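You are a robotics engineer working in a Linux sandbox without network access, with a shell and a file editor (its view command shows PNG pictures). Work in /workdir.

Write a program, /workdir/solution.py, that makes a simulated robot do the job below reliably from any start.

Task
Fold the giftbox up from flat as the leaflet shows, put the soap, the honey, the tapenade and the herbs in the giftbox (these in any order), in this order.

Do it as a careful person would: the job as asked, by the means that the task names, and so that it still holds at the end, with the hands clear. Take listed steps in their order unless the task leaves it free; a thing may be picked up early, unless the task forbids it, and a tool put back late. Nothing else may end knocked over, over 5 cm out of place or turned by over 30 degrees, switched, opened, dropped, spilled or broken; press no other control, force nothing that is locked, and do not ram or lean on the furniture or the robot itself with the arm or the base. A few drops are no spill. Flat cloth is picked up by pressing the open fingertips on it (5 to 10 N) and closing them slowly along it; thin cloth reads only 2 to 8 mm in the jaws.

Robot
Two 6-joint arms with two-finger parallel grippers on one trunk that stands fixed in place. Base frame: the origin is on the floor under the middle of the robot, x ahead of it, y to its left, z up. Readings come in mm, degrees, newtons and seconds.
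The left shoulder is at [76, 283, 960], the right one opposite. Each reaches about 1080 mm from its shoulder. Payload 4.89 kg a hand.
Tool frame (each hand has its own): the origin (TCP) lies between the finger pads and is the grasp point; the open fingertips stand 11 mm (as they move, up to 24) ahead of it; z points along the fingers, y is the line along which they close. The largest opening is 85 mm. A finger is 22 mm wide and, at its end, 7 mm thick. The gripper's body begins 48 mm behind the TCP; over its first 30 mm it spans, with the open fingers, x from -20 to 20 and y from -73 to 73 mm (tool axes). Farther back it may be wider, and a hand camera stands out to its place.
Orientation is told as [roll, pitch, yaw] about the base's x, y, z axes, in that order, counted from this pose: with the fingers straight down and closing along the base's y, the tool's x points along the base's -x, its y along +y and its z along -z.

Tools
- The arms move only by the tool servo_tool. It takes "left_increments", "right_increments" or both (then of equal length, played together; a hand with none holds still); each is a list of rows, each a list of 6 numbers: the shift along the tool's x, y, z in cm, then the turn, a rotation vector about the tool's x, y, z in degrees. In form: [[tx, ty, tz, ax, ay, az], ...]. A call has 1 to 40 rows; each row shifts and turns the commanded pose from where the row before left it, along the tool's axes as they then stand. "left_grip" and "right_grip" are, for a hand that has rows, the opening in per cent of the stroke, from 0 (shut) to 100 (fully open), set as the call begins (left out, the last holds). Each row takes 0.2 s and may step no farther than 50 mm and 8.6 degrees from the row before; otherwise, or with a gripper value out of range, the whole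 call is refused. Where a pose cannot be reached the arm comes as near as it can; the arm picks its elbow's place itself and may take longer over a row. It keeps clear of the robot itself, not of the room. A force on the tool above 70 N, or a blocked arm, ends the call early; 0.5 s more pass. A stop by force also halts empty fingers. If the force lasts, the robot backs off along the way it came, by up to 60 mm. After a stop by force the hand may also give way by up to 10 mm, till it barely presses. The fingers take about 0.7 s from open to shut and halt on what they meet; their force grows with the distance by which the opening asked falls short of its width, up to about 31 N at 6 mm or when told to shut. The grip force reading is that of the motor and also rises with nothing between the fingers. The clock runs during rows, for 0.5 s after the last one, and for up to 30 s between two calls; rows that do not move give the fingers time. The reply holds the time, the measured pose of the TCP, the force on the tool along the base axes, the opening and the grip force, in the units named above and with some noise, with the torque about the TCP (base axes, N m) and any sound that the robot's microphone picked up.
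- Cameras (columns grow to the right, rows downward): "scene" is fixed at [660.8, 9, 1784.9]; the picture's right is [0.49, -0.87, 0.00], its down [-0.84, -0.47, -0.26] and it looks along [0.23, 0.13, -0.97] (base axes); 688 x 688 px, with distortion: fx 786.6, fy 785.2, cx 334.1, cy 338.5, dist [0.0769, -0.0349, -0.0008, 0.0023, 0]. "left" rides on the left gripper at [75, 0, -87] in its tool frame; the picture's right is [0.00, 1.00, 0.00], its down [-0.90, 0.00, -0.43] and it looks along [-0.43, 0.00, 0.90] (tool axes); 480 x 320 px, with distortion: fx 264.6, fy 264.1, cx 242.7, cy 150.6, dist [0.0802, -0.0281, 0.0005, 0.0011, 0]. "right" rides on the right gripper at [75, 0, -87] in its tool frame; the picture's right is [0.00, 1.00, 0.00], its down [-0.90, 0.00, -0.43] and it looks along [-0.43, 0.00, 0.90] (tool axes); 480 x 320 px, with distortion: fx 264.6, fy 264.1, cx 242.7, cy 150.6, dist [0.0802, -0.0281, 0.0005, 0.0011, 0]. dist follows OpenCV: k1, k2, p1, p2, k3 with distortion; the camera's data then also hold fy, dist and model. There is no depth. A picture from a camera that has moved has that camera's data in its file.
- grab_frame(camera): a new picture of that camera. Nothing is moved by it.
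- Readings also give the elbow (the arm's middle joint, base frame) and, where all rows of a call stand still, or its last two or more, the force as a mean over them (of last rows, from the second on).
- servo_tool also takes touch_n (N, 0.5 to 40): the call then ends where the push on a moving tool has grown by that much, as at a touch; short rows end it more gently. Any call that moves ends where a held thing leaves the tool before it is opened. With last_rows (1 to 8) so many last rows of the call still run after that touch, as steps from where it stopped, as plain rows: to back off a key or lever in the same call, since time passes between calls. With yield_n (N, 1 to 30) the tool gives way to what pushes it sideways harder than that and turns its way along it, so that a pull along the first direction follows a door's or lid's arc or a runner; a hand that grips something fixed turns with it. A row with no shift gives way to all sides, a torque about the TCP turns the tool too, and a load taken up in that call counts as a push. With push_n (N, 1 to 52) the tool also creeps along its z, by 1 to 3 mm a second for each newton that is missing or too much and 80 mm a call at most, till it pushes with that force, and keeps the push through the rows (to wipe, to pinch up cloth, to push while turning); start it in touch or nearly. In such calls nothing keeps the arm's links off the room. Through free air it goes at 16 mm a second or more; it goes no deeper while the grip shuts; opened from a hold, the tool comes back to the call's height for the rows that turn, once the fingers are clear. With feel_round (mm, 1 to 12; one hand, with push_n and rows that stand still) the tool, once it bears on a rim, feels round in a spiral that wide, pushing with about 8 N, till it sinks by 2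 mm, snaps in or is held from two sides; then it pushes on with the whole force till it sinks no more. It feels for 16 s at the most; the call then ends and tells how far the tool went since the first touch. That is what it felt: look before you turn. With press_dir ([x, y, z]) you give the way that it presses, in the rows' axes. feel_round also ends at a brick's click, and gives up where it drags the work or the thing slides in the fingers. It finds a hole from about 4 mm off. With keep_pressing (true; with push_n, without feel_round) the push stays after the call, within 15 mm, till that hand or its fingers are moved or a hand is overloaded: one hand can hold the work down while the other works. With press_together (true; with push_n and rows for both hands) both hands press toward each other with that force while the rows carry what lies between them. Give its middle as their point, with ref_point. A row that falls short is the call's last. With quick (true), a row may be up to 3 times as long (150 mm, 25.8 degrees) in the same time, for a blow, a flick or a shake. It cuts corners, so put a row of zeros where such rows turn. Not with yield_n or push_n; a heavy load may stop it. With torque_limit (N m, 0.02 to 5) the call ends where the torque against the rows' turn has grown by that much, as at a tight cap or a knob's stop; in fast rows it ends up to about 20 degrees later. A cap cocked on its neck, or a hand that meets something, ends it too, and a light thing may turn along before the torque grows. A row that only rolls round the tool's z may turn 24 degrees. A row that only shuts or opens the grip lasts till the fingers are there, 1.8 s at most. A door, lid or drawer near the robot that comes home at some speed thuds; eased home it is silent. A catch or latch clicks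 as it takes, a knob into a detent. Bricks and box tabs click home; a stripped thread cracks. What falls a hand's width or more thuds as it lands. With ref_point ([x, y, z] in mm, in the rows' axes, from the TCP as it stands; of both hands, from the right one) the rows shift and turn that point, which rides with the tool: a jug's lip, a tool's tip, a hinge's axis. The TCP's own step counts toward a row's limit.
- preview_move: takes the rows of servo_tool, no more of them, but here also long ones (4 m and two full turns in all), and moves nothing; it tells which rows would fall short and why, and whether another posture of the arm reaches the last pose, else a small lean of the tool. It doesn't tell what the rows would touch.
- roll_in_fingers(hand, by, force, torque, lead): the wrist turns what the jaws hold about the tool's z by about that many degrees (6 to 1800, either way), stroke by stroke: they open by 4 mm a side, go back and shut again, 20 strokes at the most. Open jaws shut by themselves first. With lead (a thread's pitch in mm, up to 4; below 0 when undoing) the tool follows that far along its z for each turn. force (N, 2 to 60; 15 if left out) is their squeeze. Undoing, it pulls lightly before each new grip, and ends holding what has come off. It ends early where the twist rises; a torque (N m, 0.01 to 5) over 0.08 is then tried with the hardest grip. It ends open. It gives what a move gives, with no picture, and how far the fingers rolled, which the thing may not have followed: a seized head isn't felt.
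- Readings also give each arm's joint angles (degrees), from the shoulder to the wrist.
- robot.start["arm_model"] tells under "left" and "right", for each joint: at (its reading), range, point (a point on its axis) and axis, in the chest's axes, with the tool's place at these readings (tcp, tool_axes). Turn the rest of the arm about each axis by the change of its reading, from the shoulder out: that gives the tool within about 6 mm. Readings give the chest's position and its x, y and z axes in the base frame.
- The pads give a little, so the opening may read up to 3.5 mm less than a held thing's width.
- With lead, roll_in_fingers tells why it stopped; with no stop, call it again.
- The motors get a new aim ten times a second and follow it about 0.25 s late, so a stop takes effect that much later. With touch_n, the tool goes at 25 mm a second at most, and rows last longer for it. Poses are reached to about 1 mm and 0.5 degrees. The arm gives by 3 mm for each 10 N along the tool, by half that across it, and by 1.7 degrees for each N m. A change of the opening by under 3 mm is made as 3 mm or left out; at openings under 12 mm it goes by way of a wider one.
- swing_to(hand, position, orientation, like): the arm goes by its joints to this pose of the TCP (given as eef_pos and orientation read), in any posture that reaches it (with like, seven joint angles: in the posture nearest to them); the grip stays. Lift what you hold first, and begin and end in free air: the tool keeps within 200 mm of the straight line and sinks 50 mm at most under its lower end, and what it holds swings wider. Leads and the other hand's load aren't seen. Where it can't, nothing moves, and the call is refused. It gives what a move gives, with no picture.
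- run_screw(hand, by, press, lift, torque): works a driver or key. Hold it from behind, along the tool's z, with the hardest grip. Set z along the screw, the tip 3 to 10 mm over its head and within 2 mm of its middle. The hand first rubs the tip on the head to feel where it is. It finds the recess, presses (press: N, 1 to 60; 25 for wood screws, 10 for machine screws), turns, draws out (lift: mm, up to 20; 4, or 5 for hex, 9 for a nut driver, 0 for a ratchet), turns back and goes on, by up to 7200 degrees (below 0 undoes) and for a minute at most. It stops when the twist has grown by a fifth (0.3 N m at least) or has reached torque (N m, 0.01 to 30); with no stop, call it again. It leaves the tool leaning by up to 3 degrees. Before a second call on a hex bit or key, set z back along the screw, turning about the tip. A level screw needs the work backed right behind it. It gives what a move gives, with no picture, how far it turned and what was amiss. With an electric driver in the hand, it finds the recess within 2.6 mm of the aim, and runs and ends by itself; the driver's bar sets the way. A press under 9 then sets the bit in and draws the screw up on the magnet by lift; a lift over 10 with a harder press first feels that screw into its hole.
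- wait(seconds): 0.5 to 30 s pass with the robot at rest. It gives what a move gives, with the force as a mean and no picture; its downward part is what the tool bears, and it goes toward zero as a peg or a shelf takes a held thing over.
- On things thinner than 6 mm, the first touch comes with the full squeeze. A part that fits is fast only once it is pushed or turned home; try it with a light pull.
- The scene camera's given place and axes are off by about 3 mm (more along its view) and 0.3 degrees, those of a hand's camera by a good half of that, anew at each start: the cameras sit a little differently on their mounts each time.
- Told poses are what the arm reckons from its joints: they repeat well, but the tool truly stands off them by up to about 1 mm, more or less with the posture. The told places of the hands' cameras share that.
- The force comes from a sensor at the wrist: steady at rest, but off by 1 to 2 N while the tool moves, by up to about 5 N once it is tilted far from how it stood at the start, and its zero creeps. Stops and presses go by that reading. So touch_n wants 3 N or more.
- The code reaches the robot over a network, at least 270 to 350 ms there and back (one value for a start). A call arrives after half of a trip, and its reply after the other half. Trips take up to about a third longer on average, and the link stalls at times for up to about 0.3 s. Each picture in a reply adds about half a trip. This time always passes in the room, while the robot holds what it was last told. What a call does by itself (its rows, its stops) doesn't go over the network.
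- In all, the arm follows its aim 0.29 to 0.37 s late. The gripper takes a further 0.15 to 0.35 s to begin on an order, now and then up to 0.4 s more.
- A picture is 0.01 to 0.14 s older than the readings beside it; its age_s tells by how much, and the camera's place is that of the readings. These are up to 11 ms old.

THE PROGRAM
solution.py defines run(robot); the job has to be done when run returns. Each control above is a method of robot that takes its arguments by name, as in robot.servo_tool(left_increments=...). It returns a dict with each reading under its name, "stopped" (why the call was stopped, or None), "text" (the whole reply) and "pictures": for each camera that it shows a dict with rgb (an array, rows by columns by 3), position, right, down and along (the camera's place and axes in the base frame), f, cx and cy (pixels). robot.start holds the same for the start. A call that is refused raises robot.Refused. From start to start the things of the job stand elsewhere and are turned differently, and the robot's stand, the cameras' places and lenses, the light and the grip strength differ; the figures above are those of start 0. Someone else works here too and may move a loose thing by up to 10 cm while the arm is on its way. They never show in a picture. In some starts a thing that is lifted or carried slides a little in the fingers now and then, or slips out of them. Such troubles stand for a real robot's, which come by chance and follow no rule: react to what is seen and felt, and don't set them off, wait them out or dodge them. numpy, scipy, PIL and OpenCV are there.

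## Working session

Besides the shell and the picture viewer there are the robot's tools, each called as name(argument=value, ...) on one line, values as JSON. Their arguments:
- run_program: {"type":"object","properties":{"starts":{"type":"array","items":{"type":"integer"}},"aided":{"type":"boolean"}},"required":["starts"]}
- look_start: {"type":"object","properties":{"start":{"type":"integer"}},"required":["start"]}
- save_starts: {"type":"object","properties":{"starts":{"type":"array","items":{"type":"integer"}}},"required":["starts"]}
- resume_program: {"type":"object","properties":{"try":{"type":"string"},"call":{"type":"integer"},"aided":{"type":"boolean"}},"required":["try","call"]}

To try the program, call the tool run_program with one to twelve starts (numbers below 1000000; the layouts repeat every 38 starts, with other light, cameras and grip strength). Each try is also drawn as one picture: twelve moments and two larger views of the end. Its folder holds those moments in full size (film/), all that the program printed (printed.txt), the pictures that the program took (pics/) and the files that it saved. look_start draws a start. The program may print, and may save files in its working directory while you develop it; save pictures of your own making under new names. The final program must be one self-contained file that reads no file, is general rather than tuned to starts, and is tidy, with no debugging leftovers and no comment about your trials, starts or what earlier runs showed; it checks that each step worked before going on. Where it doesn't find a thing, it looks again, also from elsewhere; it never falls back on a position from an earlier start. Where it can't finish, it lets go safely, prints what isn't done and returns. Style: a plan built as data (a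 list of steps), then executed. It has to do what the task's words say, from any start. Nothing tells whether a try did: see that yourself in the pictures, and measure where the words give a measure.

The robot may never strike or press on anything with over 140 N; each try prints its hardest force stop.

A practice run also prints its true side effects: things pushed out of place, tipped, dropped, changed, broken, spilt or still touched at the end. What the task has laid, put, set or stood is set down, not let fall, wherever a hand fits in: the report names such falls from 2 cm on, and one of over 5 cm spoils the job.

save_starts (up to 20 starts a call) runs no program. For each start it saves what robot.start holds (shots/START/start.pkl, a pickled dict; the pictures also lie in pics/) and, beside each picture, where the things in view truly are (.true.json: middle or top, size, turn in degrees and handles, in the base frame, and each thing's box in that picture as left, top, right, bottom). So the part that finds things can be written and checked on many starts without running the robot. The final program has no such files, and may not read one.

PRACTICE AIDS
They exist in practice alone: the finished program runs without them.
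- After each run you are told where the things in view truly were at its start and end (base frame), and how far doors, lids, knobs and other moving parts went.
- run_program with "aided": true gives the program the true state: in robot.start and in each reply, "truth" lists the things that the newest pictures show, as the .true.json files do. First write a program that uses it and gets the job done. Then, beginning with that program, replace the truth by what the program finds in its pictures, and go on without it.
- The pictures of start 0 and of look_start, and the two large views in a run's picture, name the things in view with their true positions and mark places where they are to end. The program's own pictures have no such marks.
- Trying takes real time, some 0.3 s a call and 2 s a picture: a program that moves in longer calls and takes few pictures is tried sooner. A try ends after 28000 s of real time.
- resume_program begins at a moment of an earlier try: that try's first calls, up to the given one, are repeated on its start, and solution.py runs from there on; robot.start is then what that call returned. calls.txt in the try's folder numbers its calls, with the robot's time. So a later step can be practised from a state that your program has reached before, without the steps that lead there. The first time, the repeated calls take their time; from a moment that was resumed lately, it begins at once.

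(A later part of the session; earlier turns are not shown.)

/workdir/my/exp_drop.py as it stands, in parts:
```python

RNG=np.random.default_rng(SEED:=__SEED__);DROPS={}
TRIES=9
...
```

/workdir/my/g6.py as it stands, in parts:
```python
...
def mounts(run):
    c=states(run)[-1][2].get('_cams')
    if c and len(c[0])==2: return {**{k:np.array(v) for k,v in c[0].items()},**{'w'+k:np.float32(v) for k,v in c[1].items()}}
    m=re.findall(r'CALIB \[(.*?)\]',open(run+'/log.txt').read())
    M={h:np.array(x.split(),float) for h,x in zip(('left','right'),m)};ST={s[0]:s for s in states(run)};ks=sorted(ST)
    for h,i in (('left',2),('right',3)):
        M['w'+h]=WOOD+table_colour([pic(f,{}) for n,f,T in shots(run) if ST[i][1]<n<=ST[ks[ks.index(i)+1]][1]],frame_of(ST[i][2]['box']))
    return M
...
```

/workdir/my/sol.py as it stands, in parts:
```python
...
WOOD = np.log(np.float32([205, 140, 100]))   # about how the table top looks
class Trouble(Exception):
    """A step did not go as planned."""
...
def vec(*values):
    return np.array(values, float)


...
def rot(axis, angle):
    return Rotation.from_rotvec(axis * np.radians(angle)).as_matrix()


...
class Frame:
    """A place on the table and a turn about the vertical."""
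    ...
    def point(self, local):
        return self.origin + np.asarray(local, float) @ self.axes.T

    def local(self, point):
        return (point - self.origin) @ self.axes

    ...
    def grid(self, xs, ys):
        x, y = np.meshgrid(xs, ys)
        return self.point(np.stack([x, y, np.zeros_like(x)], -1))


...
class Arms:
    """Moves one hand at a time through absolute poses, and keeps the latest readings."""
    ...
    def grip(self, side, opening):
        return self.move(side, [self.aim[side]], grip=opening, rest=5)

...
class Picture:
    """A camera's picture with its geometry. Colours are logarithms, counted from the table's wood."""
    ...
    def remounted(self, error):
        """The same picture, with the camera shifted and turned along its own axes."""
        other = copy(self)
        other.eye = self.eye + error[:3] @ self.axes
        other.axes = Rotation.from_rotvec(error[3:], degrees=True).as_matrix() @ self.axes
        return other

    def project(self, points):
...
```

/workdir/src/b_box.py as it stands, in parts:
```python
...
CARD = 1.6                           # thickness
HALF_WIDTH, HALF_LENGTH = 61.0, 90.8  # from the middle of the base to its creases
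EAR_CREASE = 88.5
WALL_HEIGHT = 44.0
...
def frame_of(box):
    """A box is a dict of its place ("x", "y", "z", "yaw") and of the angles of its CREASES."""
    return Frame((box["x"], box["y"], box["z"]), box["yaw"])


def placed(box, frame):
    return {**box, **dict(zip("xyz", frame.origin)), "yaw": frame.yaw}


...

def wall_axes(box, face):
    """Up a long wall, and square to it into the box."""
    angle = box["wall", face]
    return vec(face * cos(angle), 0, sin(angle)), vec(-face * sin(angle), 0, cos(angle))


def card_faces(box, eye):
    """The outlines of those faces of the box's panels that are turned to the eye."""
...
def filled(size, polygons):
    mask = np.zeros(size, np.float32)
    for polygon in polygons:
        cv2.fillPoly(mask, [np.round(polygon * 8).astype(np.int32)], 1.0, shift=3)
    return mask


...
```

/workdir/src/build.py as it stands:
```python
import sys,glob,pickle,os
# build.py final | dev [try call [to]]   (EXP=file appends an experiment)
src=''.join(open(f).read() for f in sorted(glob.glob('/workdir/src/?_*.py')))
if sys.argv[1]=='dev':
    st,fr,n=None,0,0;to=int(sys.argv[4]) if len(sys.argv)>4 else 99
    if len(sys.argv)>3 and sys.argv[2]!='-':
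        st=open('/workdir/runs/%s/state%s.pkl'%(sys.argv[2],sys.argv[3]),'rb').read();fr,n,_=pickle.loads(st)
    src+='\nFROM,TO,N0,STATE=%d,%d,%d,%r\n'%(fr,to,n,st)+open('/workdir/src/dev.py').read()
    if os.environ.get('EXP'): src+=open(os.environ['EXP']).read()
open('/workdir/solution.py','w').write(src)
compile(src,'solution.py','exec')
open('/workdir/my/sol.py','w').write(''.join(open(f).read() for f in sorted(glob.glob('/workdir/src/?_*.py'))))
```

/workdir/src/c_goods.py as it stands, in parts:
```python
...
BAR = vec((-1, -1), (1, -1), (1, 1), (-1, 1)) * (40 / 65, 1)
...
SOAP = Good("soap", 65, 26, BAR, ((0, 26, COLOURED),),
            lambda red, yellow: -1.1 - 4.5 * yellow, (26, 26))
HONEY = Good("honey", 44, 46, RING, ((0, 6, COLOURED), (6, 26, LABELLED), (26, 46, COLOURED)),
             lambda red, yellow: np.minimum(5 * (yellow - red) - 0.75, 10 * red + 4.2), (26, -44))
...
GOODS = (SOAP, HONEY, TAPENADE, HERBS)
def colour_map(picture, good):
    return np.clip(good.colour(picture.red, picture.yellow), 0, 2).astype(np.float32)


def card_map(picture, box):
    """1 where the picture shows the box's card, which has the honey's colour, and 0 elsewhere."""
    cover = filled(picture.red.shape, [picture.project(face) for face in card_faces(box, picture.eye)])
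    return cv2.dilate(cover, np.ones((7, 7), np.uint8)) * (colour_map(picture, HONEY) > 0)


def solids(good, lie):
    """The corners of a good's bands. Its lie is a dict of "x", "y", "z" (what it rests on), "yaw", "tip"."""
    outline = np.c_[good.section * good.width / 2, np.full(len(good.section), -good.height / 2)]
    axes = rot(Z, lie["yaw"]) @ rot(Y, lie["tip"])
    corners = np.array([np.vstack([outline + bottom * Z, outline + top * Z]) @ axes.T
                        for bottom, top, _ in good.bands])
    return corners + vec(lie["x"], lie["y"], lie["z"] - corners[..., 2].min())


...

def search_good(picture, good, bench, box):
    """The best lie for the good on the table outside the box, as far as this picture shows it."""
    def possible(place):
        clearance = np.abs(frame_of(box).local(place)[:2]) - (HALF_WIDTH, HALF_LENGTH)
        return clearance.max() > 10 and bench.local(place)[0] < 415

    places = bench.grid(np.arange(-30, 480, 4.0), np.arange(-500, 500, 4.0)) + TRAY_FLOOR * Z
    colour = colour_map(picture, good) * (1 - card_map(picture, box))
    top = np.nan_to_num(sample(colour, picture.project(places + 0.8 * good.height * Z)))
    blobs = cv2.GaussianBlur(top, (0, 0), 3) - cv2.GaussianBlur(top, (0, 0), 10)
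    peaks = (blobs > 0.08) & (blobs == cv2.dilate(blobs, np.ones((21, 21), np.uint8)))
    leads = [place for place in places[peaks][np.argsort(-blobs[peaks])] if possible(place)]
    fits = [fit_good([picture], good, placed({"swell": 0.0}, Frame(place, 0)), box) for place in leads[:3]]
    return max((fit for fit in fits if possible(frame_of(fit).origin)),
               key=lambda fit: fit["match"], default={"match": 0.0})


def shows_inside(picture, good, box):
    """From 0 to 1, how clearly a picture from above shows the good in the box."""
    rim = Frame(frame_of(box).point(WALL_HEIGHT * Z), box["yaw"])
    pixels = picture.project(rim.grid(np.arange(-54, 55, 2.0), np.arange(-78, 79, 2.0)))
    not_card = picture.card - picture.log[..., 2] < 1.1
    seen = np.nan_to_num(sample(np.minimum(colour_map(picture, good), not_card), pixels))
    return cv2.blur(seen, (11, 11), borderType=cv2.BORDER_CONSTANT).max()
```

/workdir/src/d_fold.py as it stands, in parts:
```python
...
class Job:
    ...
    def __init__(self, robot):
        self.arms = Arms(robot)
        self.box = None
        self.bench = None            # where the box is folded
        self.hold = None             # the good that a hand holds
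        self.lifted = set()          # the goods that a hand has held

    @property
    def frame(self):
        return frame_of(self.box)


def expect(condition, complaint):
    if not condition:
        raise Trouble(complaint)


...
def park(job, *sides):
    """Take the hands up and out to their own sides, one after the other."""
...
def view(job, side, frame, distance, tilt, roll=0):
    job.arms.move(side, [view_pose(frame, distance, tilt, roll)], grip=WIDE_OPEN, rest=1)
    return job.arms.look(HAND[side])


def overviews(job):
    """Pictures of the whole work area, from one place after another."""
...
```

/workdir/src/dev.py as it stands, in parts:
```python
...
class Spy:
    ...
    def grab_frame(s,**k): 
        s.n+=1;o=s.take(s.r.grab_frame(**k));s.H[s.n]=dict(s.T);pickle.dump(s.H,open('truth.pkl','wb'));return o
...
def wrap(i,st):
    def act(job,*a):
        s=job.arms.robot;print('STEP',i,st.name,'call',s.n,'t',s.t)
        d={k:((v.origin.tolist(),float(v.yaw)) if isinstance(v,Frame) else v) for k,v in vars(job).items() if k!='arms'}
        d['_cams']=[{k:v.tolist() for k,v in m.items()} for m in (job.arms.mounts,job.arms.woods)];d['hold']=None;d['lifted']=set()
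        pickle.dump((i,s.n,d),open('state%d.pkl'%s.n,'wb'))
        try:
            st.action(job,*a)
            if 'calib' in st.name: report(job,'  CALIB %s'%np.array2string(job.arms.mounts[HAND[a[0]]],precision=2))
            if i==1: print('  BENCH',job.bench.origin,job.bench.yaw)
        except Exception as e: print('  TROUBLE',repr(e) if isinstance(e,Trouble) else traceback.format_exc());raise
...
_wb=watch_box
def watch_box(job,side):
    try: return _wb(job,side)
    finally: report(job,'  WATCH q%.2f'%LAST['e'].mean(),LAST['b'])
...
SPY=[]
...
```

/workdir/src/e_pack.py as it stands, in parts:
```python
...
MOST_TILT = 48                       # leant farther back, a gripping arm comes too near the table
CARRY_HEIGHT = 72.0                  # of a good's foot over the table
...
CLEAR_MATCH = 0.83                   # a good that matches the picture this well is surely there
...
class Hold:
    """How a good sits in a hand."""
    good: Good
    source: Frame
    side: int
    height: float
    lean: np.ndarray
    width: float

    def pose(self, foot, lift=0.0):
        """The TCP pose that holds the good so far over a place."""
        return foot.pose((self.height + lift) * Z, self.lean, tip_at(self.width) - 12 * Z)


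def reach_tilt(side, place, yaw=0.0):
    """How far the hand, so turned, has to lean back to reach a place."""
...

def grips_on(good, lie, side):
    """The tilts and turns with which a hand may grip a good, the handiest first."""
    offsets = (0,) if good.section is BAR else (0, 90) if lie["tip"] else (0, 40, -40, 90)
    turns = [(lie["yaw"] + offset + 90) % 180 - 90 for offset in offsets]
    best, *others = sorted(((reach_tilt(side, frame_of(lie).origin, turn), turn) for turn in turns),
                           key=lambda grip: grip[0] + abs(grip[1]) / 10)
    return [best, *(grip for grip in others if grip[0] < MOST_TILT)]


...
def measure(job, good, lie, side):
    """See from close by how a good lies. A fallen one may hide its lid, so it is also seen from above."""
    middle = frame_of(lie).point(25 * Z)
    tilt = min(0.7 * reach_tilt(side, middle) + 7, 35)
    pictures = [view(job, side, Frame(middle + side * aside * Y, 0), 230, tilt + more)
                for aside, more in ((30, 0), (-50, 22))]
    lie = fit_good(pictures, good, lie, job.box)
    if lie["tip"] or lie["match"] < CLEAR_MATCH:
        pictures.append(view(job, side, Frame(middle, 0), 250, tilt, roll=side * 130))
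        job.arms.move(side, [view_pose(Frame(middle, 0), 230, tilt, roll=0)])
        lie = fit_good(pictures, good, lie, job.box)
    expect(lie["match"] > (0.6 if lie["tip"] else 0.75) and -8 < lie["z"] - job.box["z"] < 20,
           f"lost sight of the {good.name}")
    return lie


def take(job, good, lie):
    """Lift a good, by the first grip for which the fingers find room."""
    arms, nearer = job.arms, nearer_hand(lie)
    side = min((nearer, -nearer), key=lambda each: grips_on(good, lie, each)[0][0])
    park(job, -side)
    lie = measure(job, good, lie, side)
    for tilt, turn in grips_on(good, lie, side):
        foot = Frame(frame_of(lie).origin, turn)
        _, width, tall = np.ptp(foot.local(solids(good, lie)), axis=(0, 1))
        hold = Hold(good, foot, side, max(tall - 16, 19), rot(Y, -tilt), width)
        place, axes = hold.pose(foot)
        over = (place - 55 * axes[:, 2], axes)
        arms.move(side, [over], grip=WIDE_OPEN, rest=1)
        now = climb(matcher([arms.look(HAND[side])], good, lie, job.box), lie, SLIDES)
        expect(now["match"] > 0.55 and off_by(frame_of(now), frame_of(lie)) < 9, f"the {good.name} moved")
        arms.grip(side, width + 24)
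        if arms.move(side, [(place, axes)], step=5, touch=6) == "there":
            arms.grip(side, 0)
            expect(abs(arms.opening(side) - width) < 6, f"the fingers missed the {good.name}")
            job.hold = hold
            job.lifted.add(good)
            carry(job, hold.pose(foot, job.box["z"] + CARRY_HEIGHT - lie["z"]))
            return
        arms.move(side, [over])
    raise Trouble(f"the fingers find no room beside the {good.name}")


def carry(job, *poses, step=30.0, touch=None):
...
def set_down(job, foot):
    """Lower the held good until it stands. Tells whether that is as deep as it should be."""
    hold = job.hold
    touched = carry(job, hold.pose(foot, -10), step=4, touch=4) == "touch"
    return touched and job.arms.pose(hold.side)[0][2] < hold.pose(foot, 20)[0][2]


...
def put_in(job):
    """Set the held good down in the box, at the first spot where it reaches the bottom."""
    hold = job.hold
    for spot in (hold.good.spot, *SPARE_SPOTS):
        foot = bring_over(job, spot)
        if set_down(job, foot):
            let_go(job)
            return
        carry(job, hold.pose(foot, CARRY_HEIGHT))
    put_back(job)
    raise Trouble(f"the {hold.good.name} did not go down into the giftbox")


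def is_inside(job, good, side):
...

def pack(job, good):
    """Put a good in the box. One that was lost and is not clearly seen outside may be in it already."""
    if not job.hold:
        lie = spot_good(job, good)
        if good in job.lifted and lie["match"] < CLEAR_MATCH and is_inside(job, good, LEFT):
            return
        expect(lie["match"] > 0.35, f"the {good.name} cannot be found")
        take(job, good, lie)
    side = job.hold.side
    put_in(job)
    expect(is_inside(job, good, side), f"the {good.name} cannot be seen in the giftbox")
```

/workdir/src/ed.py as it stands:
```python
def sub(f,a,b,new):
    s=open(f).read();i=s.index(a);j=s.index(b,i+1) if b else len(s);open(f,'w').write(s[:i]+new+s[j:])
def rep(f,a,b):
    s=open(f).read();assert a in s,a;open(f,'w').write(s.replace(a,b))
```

View /workdir/my/n4.png

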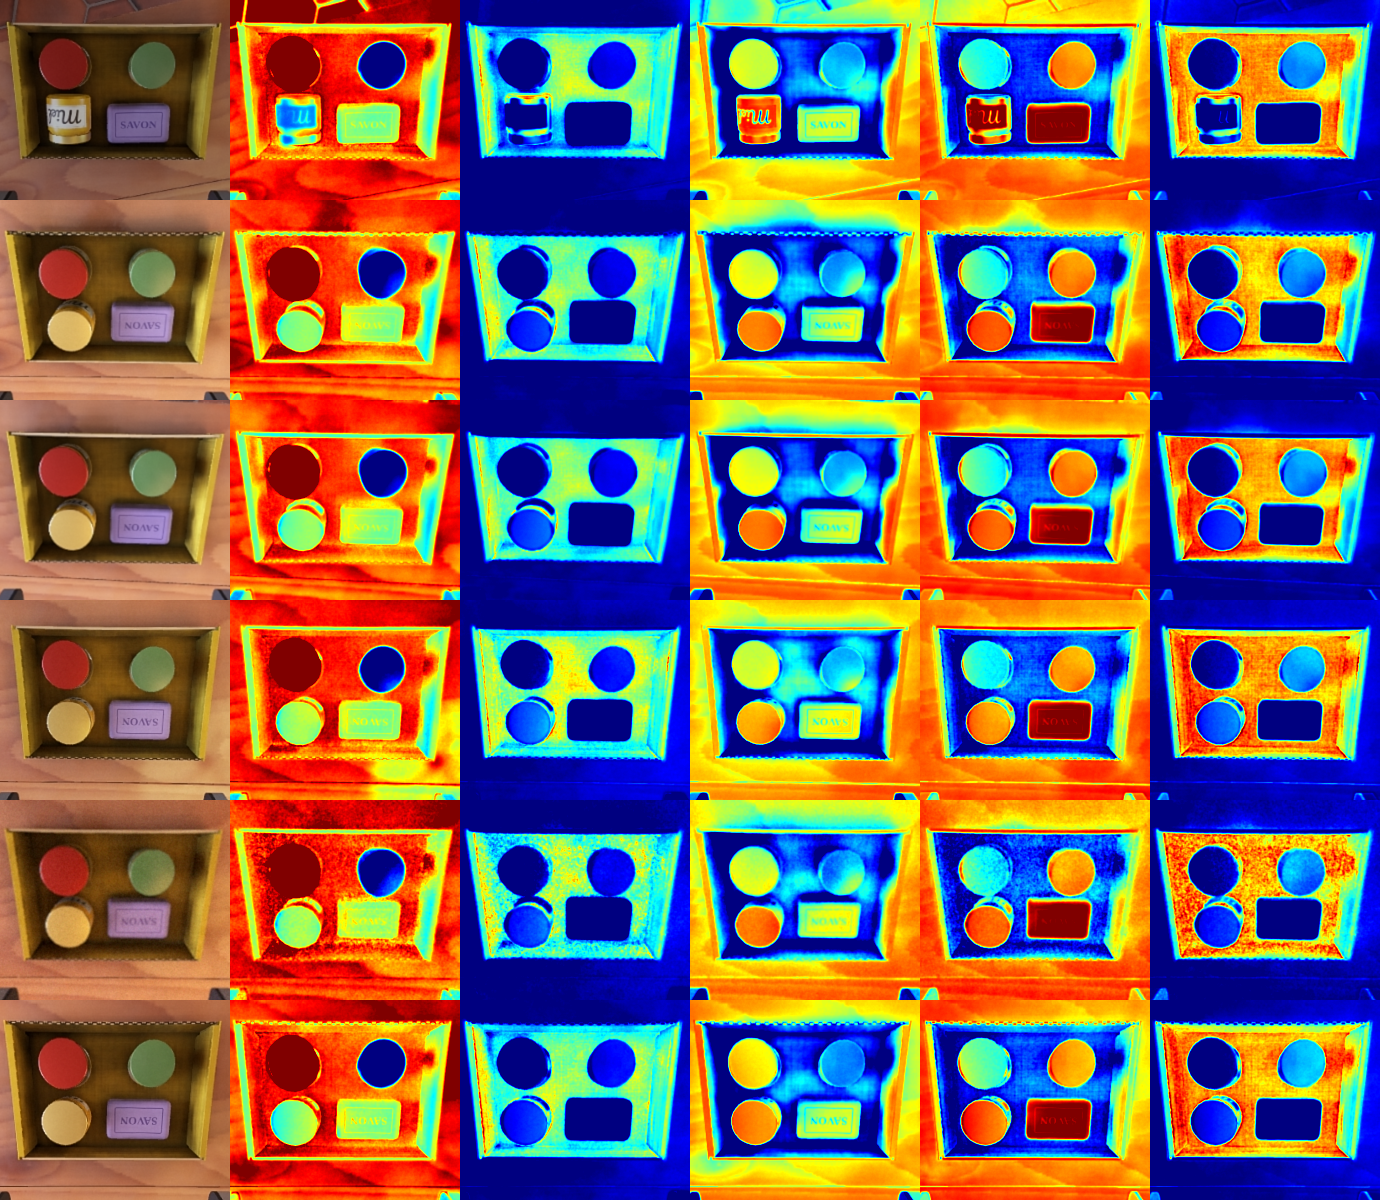

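```bash
cd /workdir/src && cp -r ../src ../my/src_bak_067 && python3 - <<'E'
from ed import *
rep('b_box.py','''def wall_axes(box, face):''','''def wall_gap(box, points):
    """How far the points lie outside the folded box's walls; below 0 inside."""
    return np.max(np.abs(frame_of(box).local(points)[..., :2]) - (HALF_WIDTH, EAR_CREASE), -1)


def wall_axes(box, face):''')
sub('c_goods.py','def card_map','def solids','''def mouth_of(box):
    """A grid of points over the folded box's opening."""
    return frame_of(box).grid(np.arange(-54, 55, 2.0), np.arange(-78, 79, 2.0)) + WALL_HEIGHT * Z


def card_map(picture, box):
    """1 where the picture shows the box's card. The honey has its colour, but is lighter than its inside."""
    cover = filled(picture.red.shape, [picture.project(face) for face in card_faces(box, picture.eye)])
    inside = filled(picture.red.shape, [picture.project(mouth_of(box)[[0, 0, -1, -1], [0, -1, -1, 0]])])
    light = picture.card - picture.log @ np.float32([2, 0, 1]) < 1.6
    return cv2.dilate(cover, np.ones((7, 7), np.uint8)) * (colour_map(picture, HONEY) > 0) * (1 - inside * light)


''')
sub('c_goods.py','def search_good','    places = bench','''def search_good(picture, good, bench, box):
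    """The best lie for the good on the table, as far as this picture shows it."""
    def possible(place):
        return abs(wall_gap(box, place)) > 8 and bench.local(place)[0] < 415

''')
rep('c_goods.py','leads[:3]','leads[:4]')
rep('c_goods.py','''    rim = Frame(frame_of(box).point(WALL_HEIGHT * Z), box["yaw"])
    pixels = picture.project(rim.grid(np.arange(-54, 55, 2.0), np.arange(-78, 79, 2.0)))
''','''    pixels = picture.project(mouth_of(box))
''')
sub('e_pack.py','def grips_on','def watch_box','''def holds_on(good, lie, side):
    """The ways in which a hand may hold a good, the handiest first."""
    holds = []
    for offset in (0,) if good.section is BAR else (0, 90) if lie["tip"] else (0, 35, -35, 75, -75):
        foot = Frame(frame_of(lie).origin, (lie["yaw"] + offset + 90) % 180 - 90)
        _, width, tall = np.ptp(foot.local(solids(good, lie)), axis=(0, 1))
        holds.append(Hold(good, foot, side, max(tall - 16, 19), reach_tilt(side, foot.origin, foot.yaw), width))
    best, *others = sorted(holds, key=lambda hold: hold.tilt + abs(hold.source.yaw) / 10)
    return [best, *(hold for hold in others if hold.tilt < MOST_TILT)]


def opening_for(hold, box):
    """How wide the jaws can open round a good with no wall of the box between or under them, or None."""
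    for opening in hold.width + vec(24, 16, 8):
        jaws = hold.source.grid((-11, 11), np.linspace(-1, 1, 15) * (opening / 2 + 9))
        if np.min(wall_gap(box, jaws) * np.sign(wall_gap(box, hold.source.origin))) > 3:
            return opening
    return None


def spot_good(job, good):
    """Look over the table, from one place after another. Tells the good's likeliest lie."""
    def pictures():
        if good in job.lifted:
            park(job, RIGHT)
            yield view(job, LEFT, job.frame, 380, reach_tilt(LEFT, job.frame.origin + 170 * X) - 6)
        for ahead, tilt in ((300, 22), (110, 5)):
            for side in (LEFT, RIGHT) if good in (SOAP, HONEY) else (RIGHT, LEFT):
                park(job, -side)
                yield view(job, side, Frame(job.bench.point((ahead, side * 170, 0)), 0), 380, tilt)
        yield from overviews(job)

    best = {"match": 0.0}
    for picture in pictures():
        best = max(best, search_good(picture, good, job.bench, job.box), key=lambda lie: lie["match"])
        if best["match"] > CLEAR_MATCH:
            break
    expect(best["match"] > 0.35, f"the {good.name} cannot be found")
    return best


''')
rep('e_pack.py','    lean: np.ndarray\n','    tilt: float\n')
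rep('e_pack.py','* Z, self.lean, tip_at','* Z, rot(Y, -self.tilt), tip_at')
rep('e_pack.py','''    expect(lie["match"] > (0.6 if lie["tip"] else 0.75) and -8 < lie["z"] - job.box["z"] < 20,
''','''    highest = 58 if good in job.lifted else 20     # a dropped good may lie on another
    expect(lie["match"] > (0.6 if lie["tip"] else 0.75) and -8 < lie["z"] - job.box["z"] < highest,
''')
sub('e_pack.py','    side = min((nearer','        place, axes = hold.pose(foot)','''    side = min((nearer, -nearer), key=lambda each: holds_on(good, lie, each)[0].tilt)
    park(job, -side)
    lie = measure(job, good, lie, side)
    for hold in holds_on(good, lie, side):
        opening = opening_for(hold, job.box)
        if not opening:
            continue
''')
rep('e_pack.py','        place, axes = hold.pose(foot)\n','        place, axes = hold.pose(hold.source)\n')
rep('e_pack.py','arms.grip(side, width + 24)','arms.grip(side, opening)')
rep('e_pack.py','abs(arms.opening(side) - width) < 6','abs(arms.opening(side) - hold.width) < 6')
rep('e_pack.py','''            carry(job, hold.pose(foot, job.box["z"] + CARRY_HEIGHT - lie["z"]))
''','''            carry(job, hold.pose(hold.source, job.box["z"] + CARRY_HEIGHT - lie["z"]))
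''')
sub('e_pack.py','def pack(job','','''def pack(job, good):
    """Put a good in the box. One that fell is taken up again, even from inside the box, and set in its place."""
    if good in job.placed and not job.hold and is_inside(job, good, LEFT):
        return
    if not job.hold:
        take(job, good, spot_good(job, good))
    side = job.hold.side
    put_in(job)
    expect(is_inside(job, good, side), f"the {good.name} cannot be seen in the giftbox")


''')
rep('e_pack.py','''        if set_down(job, foot):
''','''        if set_down(job, foot):
            job.placed.add(hold.good)
''')
rep('d_fold.py','''        self.lifted = set()          # the goods that a hand has held
''','''        self.lifted = set()          # the goods that a hand has held
        self.placed = set()          # and those that it has set down in the box
''')
rep('dev.py',"d['lifted']=set()","d['lifted']=set();d['placed']=set()")
E
sed -n '/^def take/,/^def carry/p' e_pack.py
cat > ../my/exp_in.py <<'E'

RNG=np.random.default_rng(__SEED__);DROPS={};NDROP=__N__;DATA=[]
TRIES=NDROP+4
_take=take
def take(job,good,lie):
    _take(job,good,lie)
    if DROPS.setdefault(good.name,0)<NDROP:
        DROPS[good.name]+=1;h=job.hold
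        way=vec(1,{'soap':.6,'honey':1.1,'tapenade':-.55,'herbs':-.45}[good.name]);s=vec(*good.spot)
        k=min((70-s[0]),(98-np.sign(way[1])*s[1])/abs(way[1]))
        at=s+way*RNG.uniform(0,k)
        carry(job,h.pose(Frame(job.frame.point((*at,CARD)),job.frame.yaw),CARRY_HEIGHT))
        job.arms.grip(h.side,h.width+14);job.hold=None
        raise Trouble('TEST DROP at %s'%at)
_look=Arms.look
def look(self,camera):
    o=self.robot.grab_frame(camera=camera);d=dict(o['pictures'][camera]);p=Picture(d,self.woods.get(camera,WOOD)).remounted(self.mounts.get(camera,np.zeros(6)))
    d['png']=cv2.imencode('.png',np.asarray(d.pop('rgb'),np.uint8))[1].tobytes();d['wood']=self.woods.get(camera,WOOD).tolist();d['mount']=self.mounts.get(camera,np.zeros(6)).tolist()
    p.raw=d;return p
Arms.look=look
_matcher=matcher
def matcher(P,g,near,box):
    DATA.append(dict(pics=[p.raw for p in P],good=g.name,near={k:float(v) for k,v in near.items()},box={k:float(v) for k,v in box.items()},truth=SPY[0].T.get(g.name),call=SPY[0].n,by=traceback.extract_stack()[-2].name))
    return _matcher(P,g,near,box)
_r=run
def run(robot):
    try: _r(robot)
    finally:
        for g in GOODS: pickle.dump([d for d in DATA if d['good']==g.name],open('data_%s.pkl'%g.name,'wb'))
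E
sed 's/__SEED__/1/; s/__N__/4/' ../my/exp_in.py > ../my/exp_tmp.py; EXP=../my/exp_tmp.py python3 build.py dev 065_start4009 227
```

```text
def take(job, good, lie):
    """Lift a good, by the first grip for which the fingers find room."""
    arms, nearer = job.arms, nearer_hand(lie)
    side = min((nearer, -nearer), key=lambda each: holds_on(good, lie, each)[0].tilt)
    park(job, -side)
    lie = measure(job, good, lie, side)
    for hold in holds_on(good, lie, side):
        opening = opening_for(hold, job.box)
        if not opening:
            continue
        place, axes = hold.pose(hold.source)
        over = (place - 55 * axes[:, 2], axes)
        arms.move(side, [over], grip=WIDE_OPEN, rest=1)
        now = climb(matcher([arms.look(HAND[side])], good, lie, job.box), lie, SLIDES)
        expect(now["match"] > 0.55 and off_by(frame_of(now), frame_of(lie)) < 9, f"the {good.name} moved")
        arms.grip(side, opening)
        if arms.move(side, [(place, axes)], step=5, touch=6) == "there":
            arms.grip(side, 0)
            expect(abs(arms.opening(side) - hold.width) < 6, f"the fingers missed the {good.name}")
            job.hold = hold
            job.lifted.add(good)
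            carry(job, hold.pose(hold.source, job.box["z"] + CARRY_HEIGHT - lie["z"]))
            return
        arms.move(side, [over])
    raise Trouble(f"the fingers find no room beside the {good.name}")


def carry(job, *poses, step=30.0, touch=None):
```

resume_program(try="065_start4009", call=227, aided=true)

```text
start 4009: the program ran to its end; ended at 1737 s after 599 calls; force stops 0; side effects: gift soap was dropped, not set down; gift honey was dropped, not set down; gift tapenade was dropped, not set down; soap was let fall 6 cm into its place; honey was let fall 8 cm into its place; tapenade was let fall 7 cm into its place; picture: runs/068_start4009/film.png
truly, at the start (base frame, mm): giftbox middle [731.0, 15.0, 766.0], turned -98.0 degrees; soap middle [915.0, 248.0, 786.0], turned 103.0 degrees; giftbox inside top [735.0, 14.0, 767.0], turned -98.0 degrees; honey middle [911.0, 138.0, 796.0], turned 88.0 degrees; tapenade middle [936.0, -142.0, 796.0], turned -91.0 degrees; herbs middle [938.0, -32.0, 798.0], turned -91.0 degrees; giftbox right inner wall middle [708.0, -145.0, 766.0], turned to 0.0 degrees (shut 90.0, open 0.0); giftbox right wall top middle [712.0, -121.0, 766.0], turned to 0.0 degrees (shut 90.0, open 0.0); giftbox right outer wall middle [715.0, -97.0, 766.0], turned to 0.0 degrees (shut 90.0, open 0.0); giftbox right back ear middle [796.0, -111.0, 766.0], turned to 0.0 degrees (shut 90.0, open 0.0); giftbox right front ear middle [634.0, -88.0, 766.0], turned to 0.0 degrees (shut 90.0, open 0.0); giftbox left front ear middle [666.0, 140.0, 766.0], turned to 0.0 degrees (shut 90.0, open 0.0); giftbox left inner wall middle [754.0, 174.0, 766.0], turned to 0.0 degrees (shut 90.0, open 0.0); giftbox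 left wall top middle [750.0, 151.0, 766.0], turned to 0.0 degrees (shut 90.0, open 0.0); giftbox left outer wall middle [747.0, 126.0, 766.0], turned to 0.0 degrees (shut 90.0, open 0.0); gift tray middle [937.0, -82.0, 771.0], turned -91.0 degrees
truly, at the end (base frame, mm): giftbox middle [721.0, 31.0, 766.0], turned 109.0 degrees; soap middle [745.0, 87.0, 787.0], turned 109.0 degrees; giftbox inside top [717.0, 29.0, 767.0], turned 109.0 degrees; honey middle [758.0, 34.0, 788.0], turned 111.0 degrees; tapenade middle [799.0, -33.0, 832.0], turned -153.0 degrees; herbs middle [703.0, 84.0, 786.0], turned -162.0 degrees; giftbox left back ear middle [717.0, -65.0, 787.0], turned to 89.5 degrees (shut 90.0, open 0.0); giftbox left wall top middle [750.0, -54.0, 810.0], turned to 89.5 degrees (shut 90.0, open 0.0); giftbox right wall top middle [693.0, 115.0, 810.0], turned to 88.5 degrees (shut 90.0, open 0.0); giftbox left outer wall middle [750.0, -56.0, 788.0], turned to 89.4 degrees (shut 90.0, open 0.0); giftbox left inner wall middle [749.0, -51.0, 788.0], turned to 89.7 degrees (shut 90.0, open 0.0); giftbox right outer wall middle [692.0, 117.0, 788.0], turned to 89.4 degrees (shut 90.0, open 0.0); giftbox back wall middle [663.0, 11.0, 788.0], turned to 89.7 degrees (shut 90.0, open 0.0); giftbox left front ear middle [782.0, -42.0, 786.0], turned to 89.5 degrees (shut 90.0, open 0.0)
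truly, parts that move: giftbox right inner wall turns from 90 (shut) to 0 (open) degrees: 0 at the start, 0 to 105.3 on the way, 90.6 at the end; giftbox right wall top turns from 90 (shut) to 0 (open) degrees: 0 at the start, 0 to 103.6 on the way, 88.5 at the end; giftbox right outer wall turns from 90 (shut) to 0 (open) degrees: 0 at the start, 0 to 90.1 on the way, 89.4 at the end; giftbox right back ear turns from 90 (shut) to 0 (open) degrees: 0 at the start, -12.2 to 160 on the way, 89.5 at the end; giftbox right front ear turns from 90 (shut) to 0 (open) degrees: 0 at the start, -10.1 to 155.3 on the way, 89.5 at the end; giftbox left front ear turns from 90 (shut) to 0 (open) degrees: 0 at the start, -10.1 to 158.2 on the way, 89.5 at the end; giftbox left inner wall turns from 90 (shut) to 0 (open) degrees: 0 at the start, 0 to 92.8 on the way, 89.7 at the end; giftbox left wall top turns from 90 (shut) to 0 (open) degrees: 0 at the start, 0 to 103.4 on the way, 89.5 at the end
```

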